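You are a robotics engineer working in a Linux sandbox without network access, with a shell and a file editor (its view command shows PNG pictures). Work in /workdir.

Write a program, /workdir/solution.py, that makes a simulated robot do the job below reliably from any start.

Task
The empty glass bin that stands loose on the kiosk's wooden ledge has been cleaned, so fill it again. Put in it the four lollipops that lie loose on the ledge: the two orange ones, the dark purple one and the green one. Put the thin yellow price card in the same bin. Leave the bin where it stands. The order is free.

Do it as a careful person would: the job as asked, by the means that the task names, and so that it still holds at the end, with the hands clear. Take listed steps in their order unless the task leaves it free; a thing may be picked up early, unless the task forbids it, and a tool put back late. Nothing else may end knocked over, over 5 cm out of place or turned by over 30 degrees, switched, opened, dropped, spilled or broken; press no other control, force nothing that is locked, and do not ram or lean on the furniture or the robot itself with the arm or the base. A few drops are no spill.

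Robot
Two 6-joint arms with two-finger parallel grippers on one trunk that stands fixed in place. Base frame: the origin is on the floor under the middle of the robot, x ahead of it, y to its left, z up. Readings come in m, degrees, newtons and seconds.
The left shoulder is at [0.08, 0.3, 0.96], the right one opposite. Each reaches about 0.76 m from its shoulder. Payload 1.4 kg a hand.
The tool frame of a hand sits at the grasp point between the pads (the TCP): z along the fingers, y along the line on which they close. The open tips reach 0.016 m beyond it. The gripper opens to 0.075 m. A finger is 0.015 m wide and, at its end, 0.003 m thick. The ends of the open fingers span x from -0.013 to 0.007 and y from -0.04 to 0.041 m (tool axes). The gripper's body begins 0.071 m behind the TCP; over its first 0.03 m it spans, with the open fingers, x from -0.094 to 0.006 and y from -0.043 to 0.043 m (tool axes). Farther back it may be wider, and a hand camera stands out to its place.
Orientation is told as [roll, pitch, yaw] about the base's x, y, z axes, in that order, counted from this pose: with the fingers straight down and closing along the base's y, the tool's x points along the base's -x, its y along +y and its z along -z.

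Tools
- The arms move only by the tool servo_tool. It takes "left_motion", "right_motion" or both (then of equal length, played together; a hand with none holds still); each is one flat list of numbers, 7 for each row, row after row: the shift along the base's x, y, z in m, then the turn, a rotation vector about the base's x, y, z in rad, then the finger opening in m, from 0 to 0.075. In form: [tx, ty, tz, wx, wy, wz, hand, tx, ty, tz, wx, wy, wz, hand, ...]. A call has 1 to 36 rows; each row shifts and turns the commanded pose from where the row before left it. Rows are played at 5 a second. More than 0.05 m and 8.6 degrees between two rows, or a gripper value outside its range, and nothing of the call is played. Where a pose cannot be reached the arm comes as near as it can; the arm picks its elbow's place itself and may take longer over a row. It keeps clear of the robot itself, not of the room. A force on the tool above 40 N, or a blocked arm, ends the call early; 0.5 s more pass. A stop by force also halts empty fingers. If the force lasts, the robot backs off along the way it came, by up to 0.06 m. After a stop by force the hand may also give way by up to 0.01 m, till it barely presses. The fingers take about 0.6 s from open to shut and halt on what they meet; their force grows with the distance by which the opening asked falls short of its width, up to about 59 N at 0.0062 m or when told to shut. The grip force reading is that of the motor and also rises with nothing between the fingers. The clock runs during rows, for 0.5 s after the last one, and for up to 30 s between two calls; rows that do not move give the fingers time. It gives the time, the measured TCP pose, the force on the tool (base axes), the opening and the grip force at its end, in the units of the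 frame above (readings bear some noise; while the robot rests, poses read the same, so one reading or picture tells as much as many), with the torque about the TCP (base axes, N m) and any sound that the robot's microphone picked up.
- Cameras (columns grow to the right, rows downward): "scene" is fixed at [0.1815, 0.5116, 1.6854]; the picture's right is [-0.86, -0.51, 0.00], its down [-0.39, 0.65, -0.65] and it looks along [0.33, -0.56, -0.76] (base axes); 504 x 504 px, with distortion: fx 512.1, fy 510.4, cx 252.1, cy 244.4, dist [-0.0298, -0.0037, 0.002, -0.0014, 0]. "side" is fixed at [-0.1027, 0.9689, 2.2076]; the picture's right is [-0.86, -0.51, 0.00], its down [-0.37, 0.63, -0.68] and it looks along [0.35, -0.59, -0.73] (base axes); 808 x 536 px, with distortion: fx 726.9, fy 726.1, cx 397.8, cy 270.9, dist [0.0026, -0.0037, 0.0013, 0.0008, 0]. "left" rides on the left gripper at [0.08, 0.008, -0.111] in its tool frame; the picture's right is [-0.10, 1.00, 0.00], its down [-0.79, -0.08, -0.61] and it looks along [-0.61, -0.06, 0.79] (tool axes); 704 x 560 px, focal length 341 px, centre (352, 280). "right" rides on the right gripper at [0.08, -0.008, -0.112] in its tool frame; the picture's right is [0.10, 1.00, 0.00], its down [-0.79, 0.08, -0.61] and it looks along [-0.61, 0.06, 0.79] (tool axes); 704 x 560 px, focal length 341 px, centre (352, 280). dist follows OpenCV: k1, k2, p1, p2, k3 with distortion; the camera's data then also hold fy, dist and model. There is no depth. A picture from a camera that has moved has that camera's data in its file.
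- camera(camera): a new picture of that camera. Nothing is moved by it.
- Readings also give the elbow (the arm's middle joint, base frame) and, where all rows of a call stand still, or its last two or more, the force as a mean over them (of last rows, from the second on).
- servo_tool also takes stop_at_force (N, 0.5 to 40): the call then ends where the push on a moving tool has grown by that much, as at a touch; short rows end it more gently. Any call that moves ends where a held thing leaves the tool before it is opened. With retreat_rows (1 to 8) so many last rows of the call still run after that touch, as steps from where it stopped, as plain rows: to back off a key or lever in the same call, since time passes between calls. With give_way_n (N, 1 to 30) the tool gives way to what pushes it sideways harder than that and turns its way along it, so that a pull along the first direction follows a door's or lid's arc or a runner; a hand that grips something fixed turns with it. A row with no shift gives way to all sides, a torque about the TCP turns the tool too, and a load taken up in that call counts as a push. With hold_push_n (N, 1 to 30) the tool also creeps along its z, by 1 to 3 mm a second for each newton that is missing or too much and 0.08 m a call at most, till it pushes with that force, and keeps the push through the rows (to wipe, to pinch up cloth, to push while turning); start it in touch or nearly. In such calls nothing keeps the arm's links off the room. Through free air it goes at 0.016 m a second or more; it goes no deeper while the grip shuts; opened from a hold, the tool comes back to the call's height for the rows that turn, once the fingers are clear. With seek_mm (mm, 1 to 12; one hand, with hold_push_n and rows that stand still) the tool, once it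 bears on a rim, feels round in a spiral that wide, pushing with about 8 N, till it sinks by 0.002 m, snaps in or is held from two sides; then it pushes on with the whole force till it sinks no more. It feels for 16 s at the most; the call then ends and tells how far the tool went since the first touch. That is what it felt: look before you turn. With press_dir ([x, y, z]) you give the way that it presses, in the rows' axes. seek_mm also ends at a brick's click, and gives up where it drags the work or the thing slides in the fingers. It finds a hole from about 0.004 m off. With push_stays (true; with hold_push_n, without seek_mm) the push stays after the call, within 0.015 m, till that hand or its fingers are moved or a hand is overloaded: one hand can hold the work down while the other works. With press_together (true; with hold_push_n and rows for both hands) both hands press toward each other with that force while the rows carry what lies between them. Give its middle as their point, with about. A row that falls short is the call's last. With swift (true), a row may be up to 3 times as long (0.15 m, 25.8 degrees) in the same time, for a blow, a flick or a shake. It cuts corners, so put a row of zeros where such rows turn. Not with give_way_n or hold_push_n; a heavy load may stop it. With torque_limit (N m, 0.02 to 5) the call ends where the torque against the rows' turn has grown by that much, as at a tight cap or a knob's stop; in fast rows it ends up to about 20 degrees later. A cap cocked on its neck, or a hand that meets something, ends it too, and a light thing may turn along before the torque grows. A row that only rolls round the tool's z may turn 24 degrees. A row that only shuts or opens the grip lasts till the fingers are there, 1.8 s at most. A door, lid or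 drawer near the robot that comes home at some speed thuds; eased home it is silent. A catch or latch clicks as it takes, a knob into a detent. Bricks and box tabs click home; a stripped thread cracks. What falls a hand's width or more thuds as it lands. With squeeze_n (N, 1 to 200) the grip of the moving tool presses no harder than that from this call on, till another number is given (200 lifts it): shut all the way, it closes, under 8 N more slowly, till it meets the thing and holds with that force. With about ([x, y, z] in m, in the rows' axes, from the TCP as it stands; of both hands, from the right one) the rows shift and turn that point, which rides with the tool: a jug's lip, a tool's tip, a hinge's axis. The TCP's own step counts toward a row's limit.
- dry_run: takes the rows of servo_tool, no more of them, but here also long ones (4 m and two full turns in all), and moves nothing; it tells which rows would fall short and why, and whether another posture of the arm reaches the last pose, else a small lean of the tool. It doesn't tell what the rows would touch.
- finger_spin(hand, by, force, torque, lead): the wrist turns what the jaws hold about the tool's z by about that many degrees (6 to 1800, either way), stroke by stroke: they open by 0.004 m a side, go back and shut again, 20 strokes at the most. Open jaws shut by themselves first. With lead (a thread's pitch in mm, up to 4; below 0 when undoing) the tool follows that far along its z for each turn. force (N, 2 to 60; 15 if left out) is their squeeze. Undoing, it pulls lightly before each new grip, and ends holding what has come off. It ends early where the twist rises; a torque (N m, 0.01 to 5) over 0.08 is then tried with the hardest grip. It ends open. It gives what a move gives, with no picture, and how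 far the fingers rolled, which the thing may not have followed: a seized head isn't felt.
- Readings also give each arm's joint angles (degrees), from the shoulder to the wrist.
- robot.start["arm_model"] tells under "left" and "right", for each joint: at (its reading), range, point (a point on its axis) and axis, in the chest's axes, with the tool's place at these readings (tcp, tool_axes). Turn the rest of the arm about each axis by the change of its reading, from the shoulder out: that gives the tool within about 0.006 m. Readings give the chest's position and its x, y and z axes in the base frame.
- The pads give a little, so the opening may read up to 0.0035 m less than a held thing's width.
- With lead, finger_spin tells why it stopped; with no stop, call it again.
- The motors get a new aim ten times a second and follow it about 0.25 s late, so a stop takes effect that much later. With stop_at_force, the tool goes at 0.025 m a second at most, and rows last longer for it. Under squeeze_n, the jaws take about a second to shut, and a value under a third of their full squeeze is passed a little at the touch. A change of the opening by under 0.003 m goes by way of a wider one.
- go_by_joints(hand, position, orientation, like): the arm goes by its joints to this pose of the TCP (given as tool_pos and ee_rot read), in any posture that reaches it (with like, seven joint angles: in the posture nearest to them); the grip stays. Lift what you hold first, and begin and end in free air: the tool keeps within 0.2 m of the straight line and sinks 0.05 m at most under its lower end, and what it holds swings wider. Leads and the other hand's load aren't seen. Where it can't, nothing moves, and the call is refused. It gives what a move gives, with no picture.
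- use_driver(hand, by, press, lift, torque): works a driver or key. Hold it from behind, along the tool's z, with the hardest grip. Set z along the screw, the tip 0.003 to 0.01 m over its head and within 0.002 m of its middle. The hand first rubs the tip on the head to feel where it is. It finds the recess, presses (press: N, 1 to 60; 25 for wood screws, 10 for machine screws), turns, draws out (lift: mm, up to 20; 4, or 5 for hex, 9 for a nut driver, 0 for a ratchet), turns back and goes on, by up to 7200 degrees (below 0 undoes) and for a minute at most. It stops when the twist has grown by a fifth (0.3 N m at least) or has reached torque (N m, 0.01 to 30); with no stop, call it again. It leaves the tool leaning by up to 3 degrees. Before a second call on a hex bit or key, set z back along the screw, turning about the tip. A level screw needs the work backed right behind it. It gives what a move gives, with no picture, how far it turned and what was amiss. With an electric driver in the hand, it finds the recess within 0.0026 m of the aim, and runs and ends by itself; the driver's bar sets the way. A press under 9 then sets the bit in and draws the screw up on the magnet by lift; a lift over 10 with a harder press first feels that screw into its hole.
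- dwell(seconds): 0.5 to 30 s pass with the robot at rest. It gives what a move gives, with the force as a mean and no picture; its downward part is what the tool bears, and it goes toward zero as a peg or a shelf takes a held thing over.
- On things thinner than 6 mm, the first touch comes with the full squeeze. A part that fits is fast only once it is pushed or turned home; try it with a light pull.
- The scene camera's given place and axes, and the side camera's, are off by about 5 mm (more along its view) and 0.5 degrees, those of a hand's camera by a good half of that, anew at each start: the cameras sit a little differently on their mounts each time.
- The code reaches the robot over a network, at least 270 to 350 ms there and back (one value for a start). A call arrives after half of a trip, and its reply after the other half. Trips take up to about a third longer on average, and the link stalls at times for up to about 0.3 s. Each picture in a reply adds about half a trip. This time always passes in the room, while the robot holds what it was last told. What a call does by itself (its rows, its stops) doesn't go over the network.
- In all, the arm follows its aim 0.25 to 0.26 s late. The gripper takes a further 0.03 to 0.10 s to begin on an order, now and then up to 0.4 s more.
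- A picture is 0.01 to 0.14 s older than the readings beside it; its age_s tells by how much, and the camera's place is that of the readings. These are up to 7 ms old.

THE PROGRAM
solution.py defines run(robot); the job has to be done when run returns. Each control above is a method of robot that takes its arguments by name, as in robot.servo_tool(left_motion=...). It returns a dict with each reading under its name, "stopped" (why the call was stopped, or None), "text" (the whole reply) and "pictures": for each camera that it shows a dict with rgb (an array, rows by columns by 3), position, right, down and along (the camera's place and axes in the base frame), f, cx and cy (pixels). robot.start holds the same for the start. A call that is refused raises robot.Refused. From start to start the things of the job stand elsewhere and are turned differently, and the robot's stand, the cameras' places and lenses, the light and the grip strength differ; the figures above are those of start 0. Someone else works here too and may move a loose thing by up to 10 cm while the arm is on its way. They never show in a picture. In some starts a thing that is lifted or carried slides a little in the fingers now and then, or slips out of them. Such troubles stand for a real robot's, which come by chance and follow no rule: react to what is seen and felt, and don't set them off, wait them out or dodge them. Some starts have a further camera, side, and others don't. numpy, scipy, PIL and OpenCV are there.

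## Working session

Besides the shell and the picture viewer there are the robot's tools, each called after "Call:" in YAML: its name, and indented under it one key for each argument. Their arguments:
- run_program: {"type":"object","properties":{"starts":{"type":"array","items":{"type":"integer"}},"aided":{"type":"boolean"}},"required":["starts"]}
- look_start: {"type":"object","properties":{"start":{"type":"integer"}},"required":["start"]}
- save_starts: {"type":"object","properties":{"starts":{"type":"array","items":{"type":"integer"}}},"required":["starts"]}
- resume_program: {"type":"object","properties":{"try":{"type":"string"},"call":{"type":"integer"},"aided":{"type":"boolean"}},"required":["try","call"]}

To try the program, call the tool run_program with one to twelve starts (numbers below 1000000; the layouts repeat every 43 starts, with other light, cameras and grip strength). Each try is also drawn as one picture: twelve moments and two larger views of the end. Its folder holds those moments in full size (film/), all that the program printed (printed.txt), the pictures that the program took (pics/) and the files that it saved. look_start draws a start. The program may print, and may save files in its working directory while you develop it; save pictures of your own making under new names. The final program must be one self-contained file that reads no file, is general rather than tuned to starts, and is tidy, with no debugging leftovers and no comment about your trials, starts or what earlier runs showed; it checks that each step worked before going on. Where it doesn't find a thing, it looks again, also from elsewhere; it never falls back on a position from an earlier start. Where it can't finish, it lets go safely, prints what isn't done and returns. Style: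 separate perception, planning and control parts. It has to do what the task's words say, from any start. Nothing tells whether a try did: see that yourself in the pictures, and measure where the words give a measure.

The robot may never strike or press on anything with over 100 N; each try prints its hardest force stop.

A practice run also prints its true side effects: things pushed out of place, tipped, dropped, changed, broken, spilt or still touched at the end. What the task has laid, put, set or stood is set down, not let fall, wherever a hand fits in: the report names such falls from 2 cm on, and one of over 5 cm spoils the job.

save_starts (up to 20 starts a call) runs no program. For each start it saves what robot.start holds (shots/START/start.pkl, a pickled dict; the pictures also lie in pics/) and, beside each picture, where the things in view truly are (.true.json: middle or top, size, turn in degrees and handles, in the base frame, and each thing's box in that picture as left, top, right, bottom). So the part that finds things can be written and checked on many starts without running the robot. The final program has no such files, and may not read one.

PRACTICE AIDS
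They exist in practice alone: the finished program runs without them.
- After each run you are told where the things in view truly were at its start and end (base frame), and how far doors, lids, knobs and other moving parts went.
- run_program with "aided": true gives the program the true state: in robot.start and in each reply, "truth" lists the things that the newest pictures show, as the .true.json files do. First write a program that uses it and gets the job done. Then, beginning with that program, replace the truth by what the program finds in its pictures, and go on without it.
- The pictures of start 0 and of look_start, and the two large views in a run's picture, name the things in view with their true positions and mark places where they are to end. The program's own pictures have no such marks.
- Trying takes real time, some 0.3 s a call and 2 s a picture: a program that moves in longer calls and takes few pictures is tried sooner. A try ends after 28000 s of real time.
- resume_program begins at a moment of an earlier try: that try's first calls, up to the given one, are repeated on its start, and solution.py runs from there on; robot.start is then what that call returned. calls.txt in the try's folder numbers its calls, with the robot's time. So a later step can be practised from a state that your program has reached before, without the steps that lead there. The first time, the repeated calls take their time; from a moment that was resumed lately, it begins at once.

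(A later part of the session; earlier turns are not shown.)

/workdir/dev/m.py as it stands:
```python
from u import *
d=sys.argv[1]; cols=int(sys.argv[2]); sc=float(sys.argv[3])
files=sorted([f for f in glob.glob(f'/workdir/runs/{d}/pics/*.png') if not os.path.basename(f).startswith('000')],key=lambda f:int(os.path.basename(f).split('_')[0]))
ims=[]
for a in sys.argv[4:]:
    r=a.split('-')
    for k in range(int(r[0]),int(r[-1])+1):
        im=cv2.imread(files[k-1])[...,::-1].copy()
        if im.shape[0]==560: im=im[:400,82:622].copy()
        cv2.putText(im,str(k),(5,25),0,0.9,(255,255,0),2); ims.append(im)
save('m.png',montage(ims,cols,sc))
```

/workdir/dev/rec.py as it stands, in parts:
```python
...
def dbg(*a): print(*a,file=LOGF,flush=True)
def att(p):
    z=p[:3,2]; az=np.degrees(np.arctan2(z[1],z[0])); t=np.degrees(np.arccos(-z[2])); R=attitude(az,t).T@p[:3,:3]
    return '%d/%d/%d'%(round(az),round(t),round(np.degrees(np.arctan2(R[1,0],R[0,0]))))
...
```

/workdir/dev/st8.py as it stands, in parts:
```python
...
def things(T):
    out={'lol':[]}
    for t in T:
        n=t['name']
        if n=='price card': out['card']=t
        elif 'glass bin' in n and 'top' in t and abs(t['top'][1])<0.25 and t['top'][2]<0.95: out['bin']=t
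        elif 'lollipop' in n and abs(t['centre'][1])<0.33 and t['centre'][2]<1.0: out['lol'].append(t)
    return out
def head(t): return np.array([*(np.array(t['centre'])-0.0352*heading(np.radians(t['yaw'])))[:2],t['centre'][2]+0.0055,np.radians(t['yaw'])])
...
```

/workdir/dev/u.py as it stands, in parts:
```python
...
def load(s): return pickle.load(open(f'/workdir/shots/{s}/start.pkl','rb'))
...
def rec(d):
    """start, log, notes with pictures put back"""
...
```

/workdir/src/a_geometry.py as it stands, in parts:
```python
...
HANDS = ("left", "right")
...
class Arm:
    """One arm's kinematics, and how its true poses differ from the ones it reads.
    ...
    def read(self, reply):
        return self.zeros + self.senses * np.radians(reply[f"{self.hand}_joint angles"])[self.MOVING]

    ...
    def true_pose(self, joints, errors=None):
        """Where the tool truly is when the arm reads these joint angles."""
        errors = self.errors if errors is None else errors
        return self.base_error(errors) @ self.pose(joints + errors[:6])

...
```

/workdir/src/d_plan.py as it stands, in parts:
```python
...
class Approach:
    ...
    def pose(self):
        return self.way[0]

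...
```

Call:
run_program:
  starts: [114,141,137]
  aided: true

```text
start 114: the program ran to its end; ended at 1087 s after 418 calls; force stops 0; side effects: dotted lollipop was let fall 3 cm into its place; picture: runs/023_start114/film.png
truly, at the start (base frame, m): price card middle [0.586, -0.216, 0.931], turned 83.0 degrees; $ 250 glass bin top [0.654, -0.054, 0.934], turned 89.0 degrees; lollipop middle [0.615, 0.098, 0.939], turned -30.0 degrees; lollipop middle [0.634, 0.141, 0.939], turned -15.0 degrees; lollipop middle [0.676, -0.184, 0.939], turned -84.0 degrees; dotted lollipop middle [0.71, 0.146, 0.938], turned -9.0 degrees; chocolate wafer middle [0.607, -0.337, 0.941], turned -4.0 degrees; chocolate wafer middle [0.607, -0.337, 0.957], turned -4.0 degrees; taped note middle [0.547, -0.475, 0.878]; key fob middle [0.617, 0.241, 0.936], turned -125.0 degrees; mobile phone middle [0.65, 0.328, 0.935], turned -91.0 degrees; blue wafer carton middle [0.64, -0.339, 0.964], turned -94.0 degrees; delivery note middle [0.652, 0.269, 0.93]; delivery note middle [0.658, 0.276, 0.931]; brass door key middle [0.658, 0.258, 0.932], turned to -0.0 degrees (shut -35.0, open 100.0); steel door key middle [0.66, 0.267, 0.934], turned to 0.0 degrees (shut -35.0, open 100.0)
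truly, at the end (base frame, m): price card middle [0.659, -0.045, 0.965], turned 151.0 degrees; $ 250 glass bin top [0.654, -0.054, 0.934], turned 89.0 degrees; lollipop middle [0.676, -0.06, 0.943], turned -28.0 degrees; lollipop middle [0.643, -0.061, 0.943], turned -7.0 degrees; lollipop middle [0.709, -0.046, 0.943], turned -68.0 degrees; dotted lollipop middle [0.683, -0.09, 0.943], turned -21.0 degrees; taped note middle [0.547, -0.475, 0.878]; wrapped toffee middle [0.606, -0.447, 1.038], turned 75.0 degrees; wrapped mint middle [0.596, 0.492, 1.039], turned 93.0 degrees; wrapped mint middle [0.606, 0.471, 1.021], turned 165.0 degrees; chocolate wafer middle [0.607, -0.337, 0.957], turned -4.0 degrees; wrapped mint middle [0.606, 0.482, 1.032], turned -127.0 degrees; wrapped mint middle [0.596, 0.511, 1.028], turned 89.0 degrees; chocolate wafer middle [0.607, -0.337, 0.941], turned -4.0 degrees; wrapped mint middle [0.596, 0.492, 0.961], turned 93.0 degrees; lollipop middle [0.628, 0.501, 1.114], turned 48.0 degrees
truly, parts that move: brass door key turns from -35 (shut) to 100 (open) degrees: -0 at the start, -0 to -0 on the way, -0 at the end; steel door key turns from -35 (shut) to 100 (open) degrees: 0 at the start, 0 to 0 on the way, 0 at the end
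Setback: the card isn't under the fingertips.
The lollipops and the card are in the bin.

start 141: the program ran to its end; ended at 953 s after 356 calls; force stops 0; side effects: none; picture: runs/023_start141/film.png
truly, at the start (base frame, m): price card middle [0.612, -0.146, 0.931], turned 11.0 degrees; $ 250 glass bin top [0.615, 0.065, 0.934], turned -90.0 degrees; lollipop middle [0.615, 0.198, 0.939], turned -30.0 degrees; lollipop middle [0.634, 0.241, 0.939], turned -15.0 degrees; lollipop middle [0.626, -0.04, 0.939], turned 160.0 degrees; dotted lollipop middle [0.726, 0.221, 0.939], turned 96.0 degrees; taped note middle [0.547, -0.375, 0.878]; key fob middle [0.617, 0.341, 0.936], turned -125.0 degrees; chocolate wafer middle [0.607, -0.237, 0.941], turned -4.0 degrees; chocolate wafer middle [0.607, -0.237, 0.957], turned -4.0 degrees; sealed wafer carton middle [0.632, -0.349, 0.958], turned -94.0 degrees; wrapped toffee middle [0.606, -0.347, 1.038], turned 75.0 degrees; blue wafer carton middle [0.64, -0.239, 0.964], turned -94.0 degrees; delivery note middle [0.652, 0.369, 0.93]; brass door key middle [0.658, 0.358, 0.932], turned to -0.0 degrees (shut -35.0, open 100.0); steel door key middle [0.66, 0.367, 0.934], turned to 0.0 degrees (shut -35.0, open 100.0)
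truly, at the end (base frame, m): price card middle [0.6, 0.071, 0.961], turned 89.0 degrees; $ 250 glass bin top [0.615, 0.065, 0.934], turned -90.0 degrees; lollipop middle [0.642, 0.082, 0.943], turned 35.0 degrees; lollipop middle [0.626, 0.019, 0.943], turned -8.0 degrees; lollipop middle [0.626, 0.079, 0.95], turned 169.0 degrees; dotted lollipop middle [0.604, 0.024, 0.96], turned -163.0 degrees; taped note middle [0.547, -0.375, 0.878]; wrapped toffee middle [0.606, -0.347, 1.038], turned 75.0 degrees; wrapped toffee middle [0.604, -0.434, 1.038], turned 56.0 degrees; wrapped toffee middle [0.608, -0.42, 1.07], turned -59.0 degrees; wrapped toffee middle [0.609, -0.423, 1.054], turned -46.0 degrees; wrapped toffee middle [0.615, -0.397, 1.038], turned -41.0 degrees; wrapped bonbon middle [0.6, -0.376, 1.166], turned 101.0 degrees; wrapped toffee middle [0.624, -0.405, 1.054], turned 134.0 degrees; wrapped toffee middle [0.626, -0.343, 1.055], turned -20.0 degrees; wrapped toffee middle [0.63, -0.367, 1.052], turned 170.0 degrees
truly, parts that move: brass door key turns from -35 (shut) to 100 (open) degrees: -0 at the start, -0 to -0 on the way, -0 at the end; steel door key turns from -35 (shut) to 100 (open) degrees: 0 at the start, 0 to 0 on the way, 0 at the end
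The lollipops and the card are in the bin.

start 137: the program ran to its end; ended at 855 s after 316 calls; force stops 0; side effects: none; picture: runs/023_start137/film.png
truly, at the start (base frame, m): price card middle [0.592, -0.166, 0.931], turned 86.0 degrees; $ 250 glass bin top [0.634, -0.002, 0.934], turned 72.0 degrees; lollipop middle [0.615, 0.148, 0.939], turned -30.0 degrees; lollipop middle [0.634, 0.191, 0.939], turned -15.0 degrees; lollipop middle [0.685, -0.19, 0.939], turned -74.0 degrees; dotted lollipop middle [0.683, 0.232, 0.939], turned 16.0 degrees; taped note middle [0.547, -0.425, 0.878]; chocolate wafer middle [0.607, -0.287, 0.941], turned -4.0 degrees; key fob middle [0.617, 0.291, 0.936], turned -125.0 degrees; chocolate wafer middle [0.607, -0.287, 0.957], turned -4.0 degrees; delivery note middle [0.652, 0.319, 0.93]; blue wafer carton middle [0.64, -0.289, 0.964], turned -94.0 degrees; brass door key middle [0.658, 0.308, 0.932], turned to -0.0 degrees (shut -35.0, open 100.0); delivery note middle [0.658, 0.326, 0.931]; sealed wafer carton middle [0.632, -0.399, 0.958], turned -94.0 degrees; steel door key middle [0.66, 0.317, 0.934], turned to 0.0 degrees (shut -35.0, open 100.0)
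truly, at the end (base frame, m): price card middle [0.636, 0.032, 0.961], turned 161.0 degrees; $ 250 glass bin top [0.634, -0.002, 0.934], turned 71.0 degrees; lollipop middle [0.66, -0.007, 0.943], turned 22.0 degrees; lollipop middle [0.659, 0.008, 0.946], turned -29.0 degrees; lollipop middle [0.596, 0.011, 0.977], turned -49.0 degrees; dotted lollipop middle [0.628, -0.003, 0.949], turned 7.0 degrees; taped note middle [0.547, -0.425, 0.878]; wrapped toffee middle [0.606, -0.397, 1.038], turned 75.0 degrees; wrapped toffee middle [0.604, -0.484, 1.038], turned 56.0 degrees; wrapped toffee middle [0.608, -0.47, 1.07], turned -59.0 degrees; wrapped toffee middle [0.615, -0.447, 1.038], turned -41.0 degrees; wrapped toffee middle [0.609, -0.473, 1.054], turned -46.0 degrees; wrapped bonbon middle [0.6, -0.426, 1.166], turned 101.0 degrees; wrapped bonbon middle [0.596, -0.389, 1.192], turned -95.0 degrees; wrapped toffee middle [0.63, -0.417, 1.052], turned 170.0 degrees; wrapped toffee middle [0.624, -0.455, 1.054], turned 134.0 degrees
truly, parts that move: brass door key turns from -35 (shut) to 100 (open) degrees: -0 at the start, -0 to -0 on the way, -0 at the end; steel door key turns from -35 (shut) to 100 (open) degrees: 0 at the start, 0 to 0 on the way, 0 at the end
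The lollipops and the card are in the bin.
```

```bash
cd /workdir; for s in 114 141 137; do echo == $s; grep -E "refine|PRINT|entered|grip|find bin|find loll|contents|STOP|tight|cpu" runs/023_start$s/dbg.txt | cut -c1-150 | sed 's/  */ /g' | grep -v "entered" ; done
```

```text
== 114
[c52 p16] find bin 16 [ 0.653 -0.058 0.925 3.111] 0.53; next 0.17
[c52 p16] refine bin 16 [ 0.653 -0.057 0.93 3.117] d [-0.8 0.8 0. 0.4] 0.55
[c90 p28] find bin 12 [ 0.654 -0.057 0.93 -0.019] 0.56; next 0.00
[c90 p28] contents [] 0 False
[c90 p28] find lollipop 12 [0.585 0.112 0.945 5.753] 0.85; [0.6 0.147 0.945 6.009] 0.83; [0.675 0.148 0.945 6.134] 0.74; [ 0.672 -0.155 0.945 4.80
[c96 p30] find lollipop 2 [0.673 0.149 0.945 6.109] 0.84; [0.584 0.112 0.945 5.728] 0.80; [0.599 0.147 0.945 5.99 ] 0.79; next 0.00
[c102 p31] refine lollipop 1 [0.579 0.113 0.945 5.734] d [-4.9 1.1 0. 0.4] 0.92
[c105 p31] grip right 0.0296 26.7
[c109 p32] refine bin 1 [ 0.657 -0.058 0.93 -0.031] d [ 3. -1.5 0. -0.7] 0.45
[c122 p34] find bin 2 [ 0.654 -0.056 0.93 -0.025] 0.67; next 0.32
[c122 p34] contents ['0.60'] 1 False
[c128 p36] find lollipop 2 [0.673 0.15 0.945 6.103] 0.81; [0.599 0.148 0.945 5.99 ] 0.77; next 0.31
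[c136 p37] refine lollipop 1 [0.599 0.142 0.945 6.021] d [ 0. -5.6 0. 1.8] 0.71
[c142 p37] grip right 0.028 26.8
[c146 p38] refine bin 1 [ 0.657 -0.058 0.93 -0.031] d [ 3. -1.9 0. -0.4] 0.44
[c156 p40] find bin 2 [ 0.654 -0.056 0.93 -0.025] 0.67; next 0.31
[c156 p40] contents ['0.69', '0.64'] 2 False
[c162 p42] find lollipop 2 [ 0.671 -0.152 0.945 4.812] 0.68; [ 0.612 -0.059 0.945 6.022] 0.62; [ 0.74 -0.105 0.945 2.418] 0.44; next 0.00
[c169 p43] refine lollipop 1 [ 0.674 -0.155 0.945 4.956] d [ 2.6 -3.4 0. 8.2] 0.38
[c176 p45] find lollipop 2 [ 0.671 -0.151 0.945 4.812] 0.67; [ 0.612 -0.059 0.945 6.009] 0.58; [ 0.74 -0.109 0.945 2.368] 0.53; next 0.00
[c183 p46] refine lollipop 1 [ 0.679 -0.154 0.945 4.831] d [ 7.5 -3. 0. 1.1] 0.36
[c186 p46] grip right 0.0298 26.4
[c190 p47] refine bin 1 [ 0.656 -0.056 0.93 -0.013] d [2.3 0. 0. 0.7] 0.34
[c202 p49] find bin 2 [ 0.654 -0.056 0.93 -0.025] 0.70; next 0.30
[c202 p49] contents ['0.71', '0.65', '0.58', '0.53'] 4 False
[c209 p51] find lollipop 2 [0.675 0.148 0.945 6.134] 0.85; next 0.37
[c214 p52] refine lollipop 1 [0.675 0.148 0.945 6.19 ] d [0. 0. 0. 3.2] 0.56
[c218 p52] grip left 0.0284 26.6
[c222 p53] refine bin 1 [ 0.655 -0.059 0.93 -0.019] d [ 1.5 -3. 0. 0.4] 0.25
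[c233 p55] find bin 2 [ 0.654 -0.056 0.93 -0.025] 0.54; [0.713 0.108 0.93 1.882] 0.43; next 0.00
[c233 p55] contents ['0.78', '0.63', '0.46', '0.45'] 4 False
[c248 p58] refine card 1 [ 0.576 -0.217 0.943 1.553] d [-10.1 1.5 12. 6.4] 0.00
[c248 p58] PRINT Setback: the card isn't under the fingertips.
[c287 p70] find bin 12 [ 0.654 -0.057 0.93 -0.013] 0.52; next 0.00
[c287 p70] contents ['0.60', '0.56', '0.48', '0.42'] 5 False
[c287 p70] find lollipop 12 [ 0.653 -0.055 0.945 5.903] 0.56; [ 0.653 -0.079 0.945 5.897] 0.54; [ 0.689 -0.025 0.945 5.23 ] 0.43; next 0.39
[c298 p73] refine card 1 [ 0.65 -0.245 0.933 1.565] d [-0.4 0. 1.9 0.4] 0.97
[c328 p76] refine card 1 [ 0.573 -0.185 0.932 1.558] d [-0.8 0.8 1.1 1.1] 1.00
[c352 p78] grip right 0.0003 53.8
[c355 p79] refine card 1 [ 0.585 -0.183 0.931 1.29 ] d [ 19.9 4.1 0. -14. ] -0.01
[c359 p80] refine bin 1 [ 0.657 -0.059 0.93 -0.006] d [ 3. -2.3 0. 0.4] 0.23
[c365 p82] find bin 2 [ 0.654 -0.057 0.93 -0.031] 0.60; next 0.29
[c379 p84] find bin 2 [ 0.654 -0.056 0.93 -0.031] 0.63; next 0.30
[c379 p84] contents ['0.63', '0.55'] 5 True
[c417 p96] find bin 12 [ 0.654 -0.057 0.93 -0.031] 0.46; next 0.20
[c417 p96] contents [] 5 True
[c417 p96] find lollipop 12 next 0.36
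[c418 p96] PRINT The lollipops and the card are in the bin.
cpu 218
== 141
[c52 p16] find bin 16 [ 0.626 0.064 0.924 -0.006] 0.59; next 0.17
[c52 p16] refine bin 16 [0.625 0.064 0.93 0. ] d [-1.1 0.4 0. 0.4] 0.61
[c89 p28] find bin 12 [0.626 0.064 0.93 0. ] 0.62; next 0.00
[c89 p28] contents [] 0 False
[c89 p28] find lollipop 12 [0.596 0.214 0.945 5.766] 0.86; [0.611 0.25 0.945 6.022] 0.86; [0.741 0.187 0.945 1.689] 0.77; [ 0.669 -0.052 0.945 2.80
[c96 p30] find lollipop 2 [0.595 0.215 0.945 5.766] 0.88; [0.61 0.25 0.945 6.028] 0.83; next 0.00
[c104 p31] refine lollipop 1 [0.595 0.21 0.945 5.81 ] d [ 0. -4.9 0. 2.5] 0.86
[c107 p31] grip left 0.0296 27.4
[c111 p32] refine bin 1 [ 0.628 0.065 0.93 -0.006] d [ 1.9 0.4 0. -0.4] 0.43
[c122 p34] find bin 2 [0.627 0.066 0.93 0.006] 0.74; next 0.31
[c122 p34] contents ['0.79'] 1 False
[c128 p36] find lollipop 2 [0.61 0.251 0.945 6.034] 0.87; next 0.23
[c133 p37] refine lollipop 1 [0.614 0.246 0.945 6.021] d [ 4.1 -5.3 0. -0.7] 0.88
[c136 p37] grip left 0.0284 26.7
[c140 p38] refine bin 1 [0.627 0.062 0.93 0. ] d [ 0. -3.8 0. -0.4] 0.48
[c152 p40] find bin 2 [0.627 0.066 0.93 0.006] 0.74; next 0.28
[c152 p40] contents ['0.84', '0.79'] 2 True
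[c158 p42] find lollipop 2 [0.607 0.027 0.945 0.081] 0.66; [ 0.669 -0.052 0.945 2.793] 0.66; [ 0.759 -0.012 0.945 -0.013] 0.56; next 0.31
[c164 p43] refine lollipop 1 [ 0.666 -0.053 0.945 2.843] d [-3. -0.8 0. 2.9] 0.49
[c169 p43] grip left 0.0278 26.9
[c173 p44] refine bin 1 [ 0.632 0.07 0.93 -0.038] d [ 4.9 4.5 0. -2.5] 0.13
[c179 p46] find bin 2 [ 0.627 0.064 0.93 -0.006] 0.53; next 0.20
[c192 p48] find bin 2 [0.627 0.066 0.93 0.013] 0.75; next 0.33
[c192 p48] contents ['0.84', '0.82', '0.65'] 3 True
[c198 p50] find lollipop 2 [0.742 0.188 0.945 1.677] 0.87; next 0.31
[c206 p51] refine lollipop 1 [0.744 0.183 0.945 1.708] d [ 2.6 -4.9 0. 1.8] 0.78
[c212 p51] grip left 0.0307 27.3
[c216 p52] refine bin 1 [ 0.633 0.069 0.93 -0.088] d [ 6. 3. 0. -5.7] 0.08
[c222 p54] find bin 2 [0.626 0.063 0.93 0. ] 0.65; next 0.25
[c222 p54] tight route 4.1 36 40 -15/33/-90 -12/49/-14
[c234 p56] find bin 2 [ 0.626 0.065 0.93 -0.013] 0.69; [0.746 0.213 0.93 1.402] 0.41; next 0.25
[c234 p56] contents ['0.82', '0.79', '0.73', '0.71'] 4 True
[c249 p59] refine card 1 [ 0.622 -0.149 0.932 0.187] d [-0.7 -3.4 1.5 0. ] 0.99
[c274 p62] refine card 1 [ 0.58 -0.15 0.932 0.187] d [ 0. -2.6 0.8 -0.4] 0.99
[c299 p64] grip right 0.0003 57.0
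[c302 p65] refine card 1 [ 0.584 -0.149 0.931 0.256] d [ 5.2 -0.8 0. 3.6] -0.00
[c306 p66] refine bin 1 [0.628 0.063 0.93 0. ] d [ 1.9 -1.9 0. 0.7] 0.67
[c316 p68] find bin 2 [0.625 0.063 0.93 0. ] 0.61; next 0.30
[c316 p68] contents ['0.49'] 4 True
[c355 p80] find bin 12 [0.626 0.065 0.93 0. ] 0.56; next 0.15
[c355 p80] contents [] 4 True
[c355 p80] find lollipop 12 next 0.39
[c356 p80] PRINT The lollipops and the card are in the bin.
cpu 185
== 137
[c52 p16] find bin 16 [0.627 0.003 0.928 2.824] 0.59; next 0.14
[c52 p16] refine bin 16 [0.627 0.002 0.93 2.818] d [-0.4 -0.8 0. -0.4] 0.60
[c89 p28] find bin 12 [0.628 0.002 0.93 2.824] 0.61; next 0.20
[c89 p28] contents [] 0 True
[c89 p28] find lollipop 12 [0.595 0.205 0.945 5.99 ] 0.81; [0.579 0.169 0.945 5.753] 0.79; [0.646 0.228 0.945 0.268] 0.71; [ 0.669 -0.155 0.945 4.99
[c96 p30] find lollipop 2 [0.592 0.204 0.945 6.046] 0.82; [0.58 0.17 0.945 5.747] 0.77; [0.644 0.228 0.945 0.281] 0.72; next 0.00
[c102 p31] refine lollipop 1 [0.58 0.162 0.945 5.797] d [ 0.4 -7.5 0. 2.9] 0.85
[c105 p31] grip left 0.03 26.4
[c109 p32] refine bin 1 [ 0.628 -0. 0.93 2.824] d [ 0. -1.9 0. 0. ] 0.43
[c122 p34] find bin 2 [0.629 0.004 0.93 2.824] 0.64; [0.728 0.167 0.93 1.415] 0.41; next 0.21
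[c122 p34] contents ['0.76'] 1 True
[c128 p36] find lollipop 2 [0.595 0.206 0.945 6.021] 0.91; [0.644 0.229 0.945 0.281] 0.82; next 0.00
[c134 p37] refine lollipop 1 [0.599 0.204 0.945 5.99 ] d [ 4.1 -1.9 0. -1.8] 0.88
[c137 p37] grip left 0.0285 26.9
[c141 p38] refine bin 1 [ 0.629 -0.002 0.93 2.824] d [ 0. -6. 0. 0.] 0.30
[c154 p40] find bin 2 [0.628 0.003 0.93 2.83 ] 0.48; [0.71 0.167 0.93 1.926] 0.45; next 0.29
[c154 p40] contents ['0.73', '0.70'] 2 True
[c160 p42] find lollipop 2 [0.645 0.229 0.945 0.274] 0.85; next 0.25
[c169 p43] refine lollipop 1 [0.649 0.225 0.945 0.299] d [ 3.8 -4.1 0. 1.4] 0.77
[c173 p43] grip left 0.0298 25.7
[c177 p44] refine bin 1 [ 0.63 -0.002 0.93 2.818] d [ 1.9 -4.9 0. -0.7] 0.40
[c188 p46] find bin 2 [0.628 0.004 0.93 2.824] 0.54; next 0.31
[c188 p46] contents ['0.72', '0.72', '0.62'] 3 True
[c195 p48] find lollipop 2 [ 0.67 -0.152 0.945 4.974] 0.79; next 0.27
[c200 p49] refine lollipop 1 [ 0.672 -0.155 0.945 4.955] d [ 1.5 -3. 0. -1.1] 0.70
[c203 p49] grip right 0.0288 25.6
[c207 p50] refine bin 1 [0.629 0.004 0.93 2.811] d [ 0.4 -0.4 0. -0.7] 0.53
[c217 p52] find bin 2 [0.628 0.001 0.93 2.83 ] 0.59; next 0.29
[c217 p52] contents ['0.79', '0.76', '0.66', '0.47'] 3 True
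[c228 p55] refine card 1 [ 0.584 -0.163 0.932 1.502] d [-1.5 -0.4 1.1 1.4] 0.93
[c250 p57] grip right 0.0003 54.6
[c253 p58] refine card 1 [ 0.566 -0.154 0.931 1.458] d [ 6. 12. 0. -2.9] 0.00
[c257 p59] refine bin 1 [ 0.632 -0.001 0.93 2.836] d [ 4.1 -1.9 0. 0.4] 0.16
[c260 p60] tight route 7.4 7 81 9/36/89 43/36/-86
[c263 p61] find bin 2 [0.628 0.002 0.93 2.824] 0.72; next 0.30
[c277 p63] find bin 2 [0.627 0.003 0.93 2.824] 0.70; next 0.32
[c277 p63] contents ['0.62', '0.56', '0.54', '0.52'] 4 True
[c315 p75] find bin 12 [0.628 0.003 0.93 2.824] 0.55; next 0.00
[c315 p75] contents ['0.45'] 4 True
[c315 p75] find lollipop 12 [ 0.623 -0.015 0.945 0.399] 0.43; next 0.40
[c316 p75] PRINT The lollipops and the card are in the bin.
cpu 180
```

View /workdir/runs/023_start137/film.png

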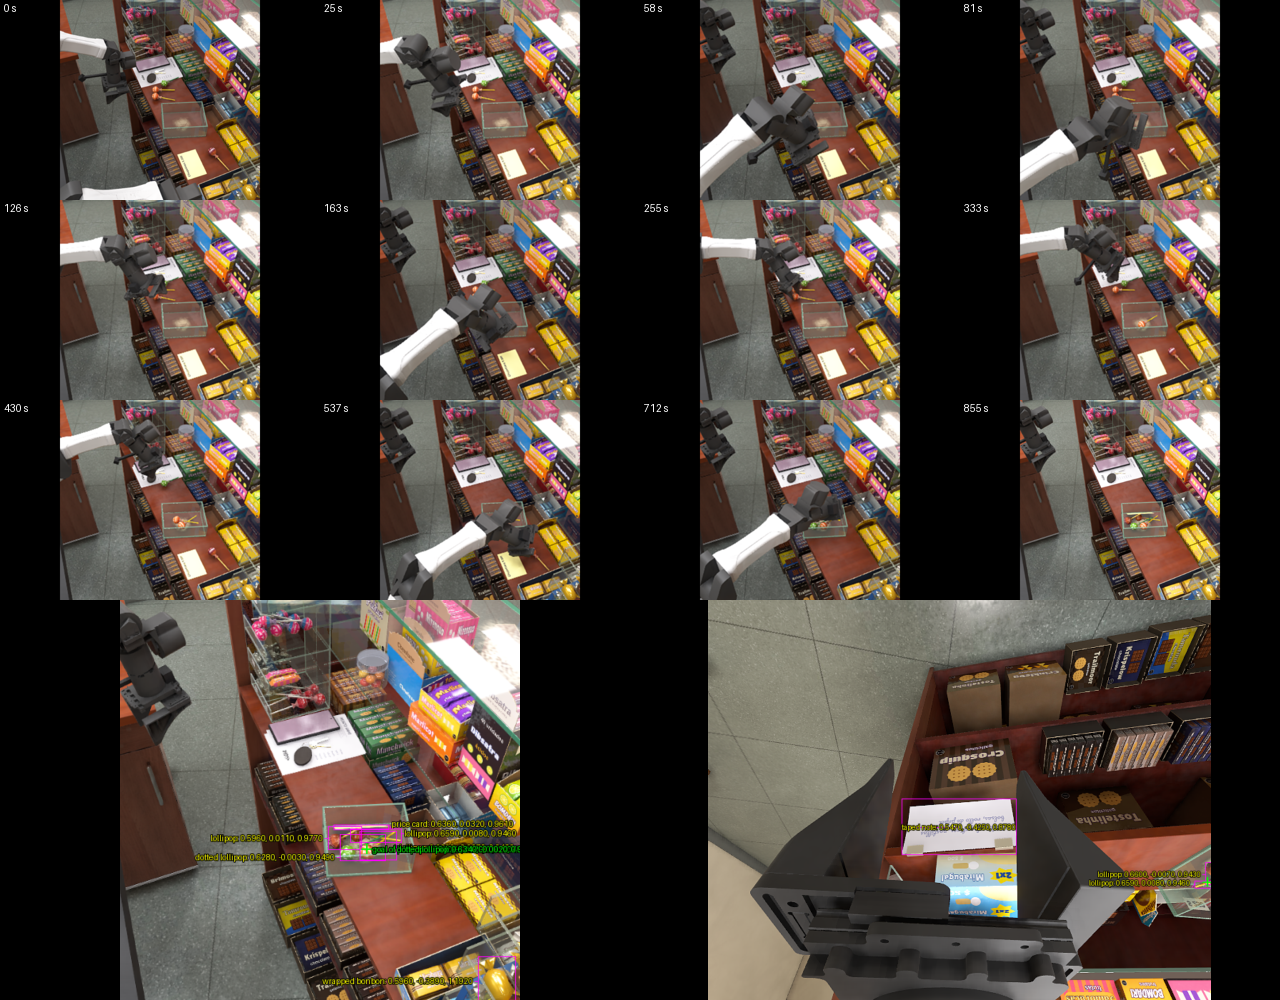

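```bash
cd /workdir/dev; cat > t15.py <<'E'
from st8 import *
for d in sys.argv[1:]:
    st,log,notes=pickle.load(open(f'/workdir/runs/{d}/rec.pkl','rb'))
    cal=[n for n in notes if n[0]=='cal'][-1]; arms={h:Arm(st,h) for h in HANDS}
    for h,a in arms.items(): a.errors,a.levelling=cal[1][h]
    L=open(f'/workdir/runs/{d}/dbg.txt').read().split('\n')
    for k,l in enumerate(L):
        m=re.search(r'\[c(\d+) p\d+\] grip (\w+) (\S+)',l)
        if not m or float(m[3])<0.02: continue
        c=int(m[1]); h=m[2]; pose=arms[h].true_pose(arms[h].read(log[c-1][2]))
        def near(r):
            T=[head(t) for t in things(r.get('truth',[]))['lol']]
            return min(T,key=lambda t:np.linalg.norm(t[:3]-pose[:3,3])) if T else np.zeros(4)
        a,b=near(log[c-2][2]),near(log[c-1][2]); a0=near(log[c-6][2])
        hov=[x for x in L[max(0,k-3):k] if 'refine lollipop' in x]
        dv=np.array([float(x) for x in re.search(r'd \[(.*?)\]',hov[-1])[1].split()])[:3] if hov else np.zeros(3)
        print(d,c,h[0],att(pose).ljust(11),'w',m[3],'pushed(tool)',(pose[:3,:3].T@(b-a)[:3]*1e3).round(1),'turn %.0f'%np.degrees((b-a)[3]),'before',(pose[:3,:3].T@(a-a0)[:3]*1e3).round(1),'hover y %.1f'%(pose[:3,1]@dv))
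E
python t15.py 023_start114 023_start141 023_start137 017_start46 017_start69 017_start74; python m.py 023_start137 4 0.7 31 37 43 49 50 51 52 59 60 61 62 63
```

```text
023_start114 105 r 17/69/15    w 0.0296 pushed(tool) [-0.1  2.1  1.6] turn 3 before [0. 0. 0.] hover y 2.0
023_start114 142 r 17/70/10    w 0.028 pushed(tool) [-0.9 -5.5 -0.1] turn 4 before [0. 0. 0.] hover y -5.4
023_start114 186 r -4/39/45    w 0.0298 pushed(tool) [-1.1  0.8 -1.4] turn 3 before [0. 0. 0.] hover y 2.5
023_start114 218 l -28/52/11   w 0.0284 pushed(tool) [0. 0. 0.] turn 0 before [0. 0. 0.] hover y 0.0
023_start141 107 l -54/42/19   w 0.0296 pushed(tool) [-0.5 -2.2 -0.2] turn 0 before [0. 0. 0.] hover y -1.8
023_start141 136 l -31/39/10   w 0.0284 pushed(tool) [ 0.  -1.4 -0.2] turn 0 before [0. 0. 0.] hover y -1.6
023_start141 169 l 3/76/11     w 0.0278 pushed(tool) [-0.2 -1.  -0.1] turn 0 before [0. 0. 0.] hover y -0.8
023_start141 212 l -19/59/19   w 0.0307 pushed(tool) [-0.1 -1.3 -0.5] turn 0 before [0. 0. 0.] hover y -2.9
023_start137 105 l -57/39/17   w 0.03 pushed(tool) [-0.8 -0.3  0.5] turn 0 before [0. 0. 0.] hover y -2.1
023_start137 137 l 6/39/-8     w 0.0285 pushed(tool) [0. 0. 0.] turn 0 before [0. 0. 0.] hover y -2.7
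023_start137 173 l -10/34/17   w 0.0298 pushed(tool) [0. 0. 0.] turn 0 before [0. 0. 0.] hover y -2.2
023_start137 203 r -25/53/19   w 0.0288 pushed(tool) [-0.9  2.7  2.3] turn 6 before [0. 0. 0.] hover y -1.4
017_start46 70 l -52/25/18   w 0.0298 pushed(tool) [-1.8 -0.1 -0.3] turn -1 before [0. 0. 0.] hover y 0.0
017_start46 94 l -33/29/4    w 0.0272 pushed(tool) [-0.6  0.4 -0.8] turn -2 before [0. 0. 0.] hover y 0.0
017_start46 120 r 20/52/8     w 0.0282 pushed(tool) [0.1 2.3 0.2] turn 3 before [0. 0. 0.] hover y 0.0
017_start46 146 l -5/37/-2    w 0.0275 pushed(tool) [-0.7  2.7  0.5] turn -1 before [0. 0. 0.] hover y 0.0
017_start69 71 l -52/34/13   w 0.0292 pushed(tool) [-0.8  1.   0.7] turn -1 before [0. 0. 0.] hover y 0.0
017_start69 101 l -19/33/8    w 0.0274 pushed(tool) [ 0.3  1.9 -1.2] turn 0 before [0. 0. 0.] hover y 0.0
017_start69 128 r 40/60/5     w 0.0278 pushed(tool) [0. 0. 0.] turn 0 before [0. 0. 0.] hover y 0.0
017_start69 155 l -30/51/7    w 0.0277 pushed(tool) [-0.3 -1.1 -1.4] turn 6 before [0. 0. 0.] hover y 0.0
017_start74 70 l -59/45/8    w 0.0295 pushed(tool) [-0.7 -0.4  0.6] turn 0 before [0. 0. 0.] hover y 0.0
017_start74 96 l -30/42/-7   w 0.027 pushed(tool) [-1.4  3.4  0.9] turn 1 before [0. 0. 0.] hover y 0.0
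017_start74 123 r 29/48/3     w 0.0269 pushed(tool) [-0.6  3.   0.9] turn -2 before [0. 0. 0.] hover y 0.0
017_start74 149 l -13/50/-6   w 0.0269 pushed(tool) [0. 0. 0.] turn 0 before [0. 0. 0.] hover y 0.0
```

View /workdir/v/m.png

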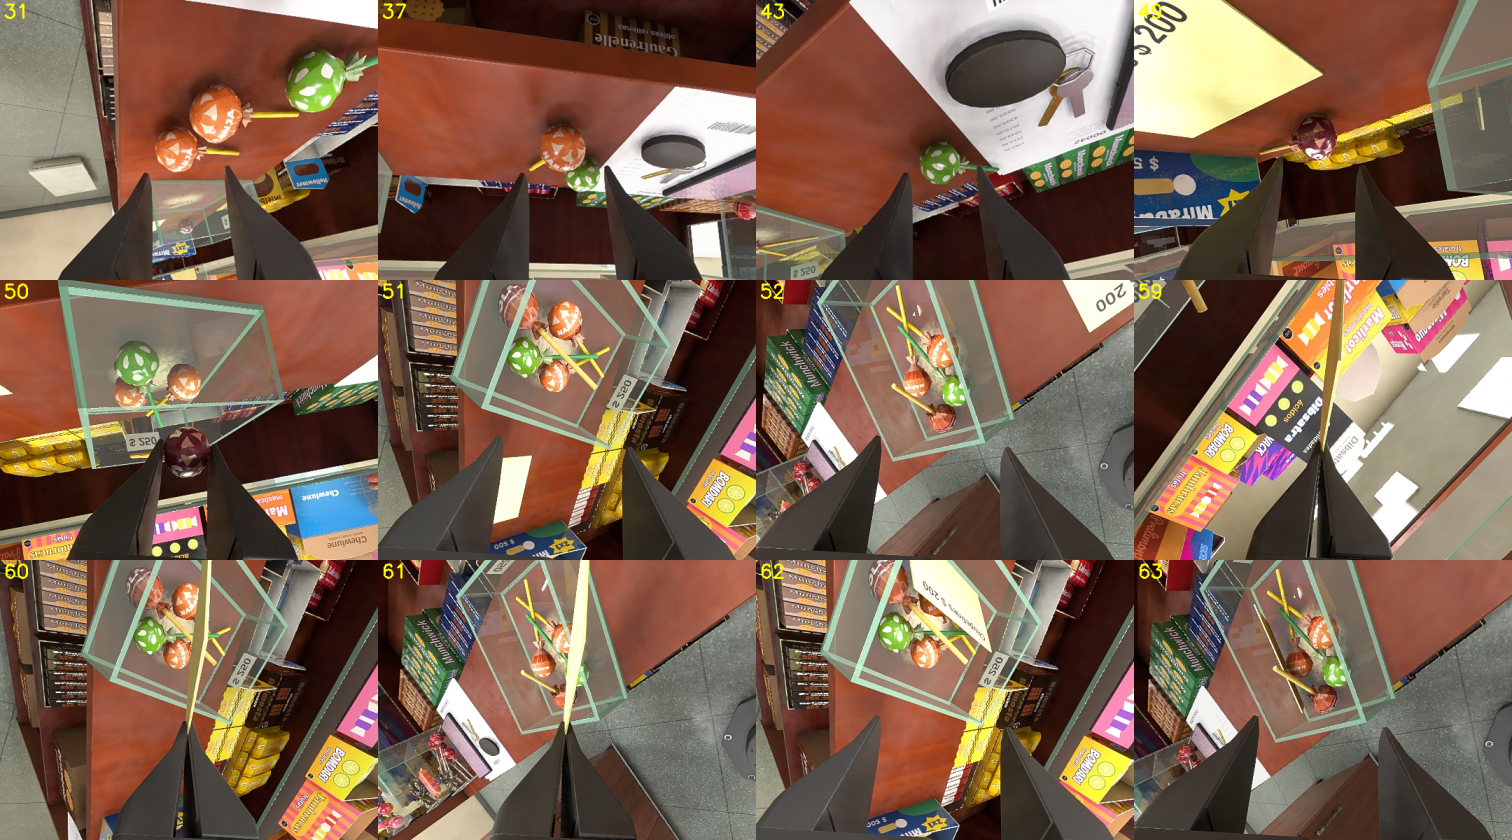

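```bash
cd /workdir/dev; cat > t16.py <<'E'
from st8 import *
d,a,b,h=sys.argv[1],int(sys.argv[2]),int(sys.argv[3]),sys.argv[4]
st,log,notes=pickle.load(open(f'/workdir/runs/{d}/rec.pkl','rb'))
cal=[n for n in notes if n[0]=='cal'][-1]; arm=Arm(st,h); arm.errors,arm.levelling=cal[1][h]
for c in range(a,b+1):
    n,kw,r=log[c-1]; T=things(r.get('truth',[])); s=''
    if n!='camera': p=arm.true_pose(arm.read(r)); s='t%.0f %s %s o%.1f F%s'%(r['time_s'],(p[:3,3]*1e3).round(),att(p),r[h+'_opening']*1e3,np.round(r[h+'_contact_force']))
    key=sys.argv[5]
    if key=='card': o=[(np.array(T['card']['centre'])*1e3).round(),T['card']['yaw']] if 'card' in T else ''
    else: o=[('%d %d %d %d'%(*(np.array(t['centre'])*1e3),t['yaw'])) for t in T['lol']]
    print(c,s or n,o,('bin %d %d %d'%(*(np.array(T['bin']['top'][:2])*1e3),T['bin']['yaw'])) if 'bin' in T else '')
E
python t16.py 023_start114 236 248 right card; python t16.py 023_start137 202 217 right lol; grep -A8 "c195 p48" ../runs/023_start137/dbg.txt | cut -c1-170; grep "c21[0-3] " ../runs/023_start137/dbg.txt
```

```text
236 t615 [ 548. -244. 1047.] -10/21/90 o74.8 F[-4. -0. -1.] [array([ 586., -216.,  931.]), 83.0] bin 654 -54 89
237 camera [array([ 586., -216.,  931.]), 83.0] bin 654 -54 89
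238 t623 [ 527. -210. 1044.] 25/19/-90 o74.8 F[-1. -0. -2.] [array([ 586., -216.,  931.]), 83.0] bin 654 -54 89
239 t625 [ 526. -210. 1044.] 25/19/-90 o74.8 F[ 1. -0.  0.] [array([ 586., -216.,  931.]), 83.0] bin 654 -54 89
240 camera [array([ 586., -216.,  931.]), 83.0] bin 654 -54 89
241 t632 [ 554. -225. 1035.] 8/27/-2 o0.1 F[2. 1. 2.] [array([ 586., -216.,  931.]), 83.0] bin 654 -54 89
242 t634 [ 587. -218.  967.] 9/26/0 o0.1 F[-5. -2.  1.] [array([ 650., -241.,  931.]), 90.0] bin 654 -54 89
243 t636 [ 595. -219.  953.] 9/26/0 o0.1 F[-10.  -1.  -2.] [array([ 650., -241.,  931.]), 90.0] bin 654 -54 89
244 t638 [ 596. -219.  952.] 9/27/0 o0.1 F[8. 2. 1.] [array([ 650., -241.,  931.]), 90.0] bin 654 -54 89
245 t639 [ 597. -220.  960.] 10/27/0 o0.1 F[-9. -1. -3.] [array([ 650., -241.,  931.]), 90.0] bin 654 -54 89
246 t640 [ 599. -220.  955.] 9/27/0 o0.1 F[-8. -1. -2.] [array([ 650., -241.,  931.]), 90.0] bin 654 -54 89
247 t641 [ 599. -220.  955.] 9/27/0 o0.1 F[-8. -0. -3.] [array([ 650., -241.,  931.]), 90.0] bin 654 -54 89
248 camera [array([ 650., -241.,  931.]), 90.0] bin 654 -54 89
202 t539 [ 663. -148.  952.] -25/53/19 o46.0 F[0. 1. 0.] ['660 -7 943 22', '658 7 946 -29', '685 -190 939 -74', '624 -6 956 4'] bin 634 -2 71
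203 t541 [ 665. -148.  952.] -25/53/19 o28.8 F[-4. -2.  0.] ['660 -7 943 22', '658 7 946 -29', '692 -188 939 -68', '624 -6 956 4'] bin 634 -2 71
204 t546 [ 602. -120. 1017.] -26/52/18 o28.6 F[12.  6.  3.] ['660 -7 943 22', '658 7 946 -29', '624 -6 956 4'] bin 634 -2 71
205 t549 [ 560.   17. 1025.] 11/48/20 o28.6 F[-9. -7. -5.] ['660 -7 943 22', '658 7 946 -29', '624 -6 956 4'] bin 634 -2 71
206 t550 [ 560.   17. 1025.] 11/48/20 o28.6 F[-7. -4. -3.] ['660 -7 943 22', '658 7 946 -29', '624 -6 956 4'] bin 634 -2 71
207 camera ['660 -7 943 22', '658 7 946 -29', '624 -6 956 4'] bin 634 -2 71
208 t553 [580.  23. 988.] 11/48/20 o28.6 F[-7. -5. -3.] ['660 -7 943 22', '658 7 946 -29', '622 3 973 -33', '624 -6 956 4'] bin 634 -2 71
209 t555 [585.  23. 981.] 11/48/21 o28.6 F[-1.  0. -1.] ['660 -7 943 22', '658 7 946 -29', '627 4 966 -33', '629 -4 949 6'] bin 634 -2 71
210 t557 [587.  25. 982.] 12/49/21 o35.8 F[0. 1. 1.] ['660 -7 943 22', '659 8 946 -30', '596 11 977 -49', '629 -4 949 6'] bin 634 -2 71
211 t559 [ 560.   19. 1021.] 11/48/20 o35.8 F[7. 6. 2.] ['660 -7 943 22', '659 8 946 -30', '596 11 977 -49', '628 -3 949 7'] bin 634 -2 71
212 t563 [ 557.  -38. 1058.] 8/37/90 o74.7 F[-10.  -4.  -6.] ['660 -7 943 22', '659 8 946 -30', '596 11 977 -49', '628 -3 949 7'] bin 634 -2 71
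213 t564 [ 557.  -38. 1058.] 8/37/90 o74.7 F[-6. -3. -4.] ['660 -7 943 22', '659 8 946 -30', '596 11 977 -49', '628 -3 949 7'] bin 634 -2 71
214 camera ['660 -7 943 22', '659 8 946 -30', '596 11 977 -49', '628 -3 949 7'] bin 634 -2 71
215 t572 [ 540.  -38. 1056.] 39/34/-90 o74.7 F[-7. -6. -6.] ['660 -7 943 22', '659 8 946 -30', '596 11 977 -49', '628 -3 949 7'] bin 634 -2 71
216 t574 [ 540.  -38. 1056.] 39/34/-90 o74.7 F[-2. -2. -2.] ['660 -7 943 22', '659 8 946 -30', '596 11 977 -49', '628 -3 949 7'] bin 634 -2 71
217 camera ['660 -7 943 22', '659 8 946 -30', '596 11 977 -49', '628 -3 949 7'] bin 634 -2 71
[c195 p48] find lollipop 2 [ 0.67  -0.152  0.945  4.974] 0.79; next 0.27
[c195 p48] PLAN right [ 0.67  -0.152  0.945  4.974] -26/53/19 3.7 o0.046 10/49/19 10.6 [ 0.663 -0.148  0.951] [0.588 0.024 0.983]
[c198 p48] entered [-0.3  0.1  0.9] [ 0.2 -0.1  0. ] F [3.6, 2.3, 2.7] lows [5, 1]
[c200 p49] refine lollipop 1 [ 0.672 -0.155  0.945  4.955] d [ 1.5 -3.   0.  -1.1] 0.70
[c202 p49] entered [0.8 1.3 0.4] [ 0.3  0.  -0. ] F [0.1, 0.6, 0.2] lows [1, 0]
[c203 p49] grip right 0.0288 25.6
[c203 p49] PUT 11/49/20 9.8 [0.591 0.026 0.974]
[c207 p50] refine bin 1 [0.629 0.004 0.93  2.811] d [ 0.4 -0.4  0.  -0.7] 0.53
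[c209 p50] entered [-0.6 -0.6  0. ] [ 0.   0.3 -0.1] F [-0.6, 0.5, -1.1] lows [0, 0]
[c210 p50] release right 0.0358
[c210 p50] release right 0.0358
```

```bash
cd /workdir; grep -h STOPPED runs/*/dbg.txt | sed 's/STOPPED [0-9]*//' | cut -c1-200 | sort | uniq -c
```

```text
      1    stopped in row 7 (left hand): the held thing left the tool; the commanded pose is now the measured one
```

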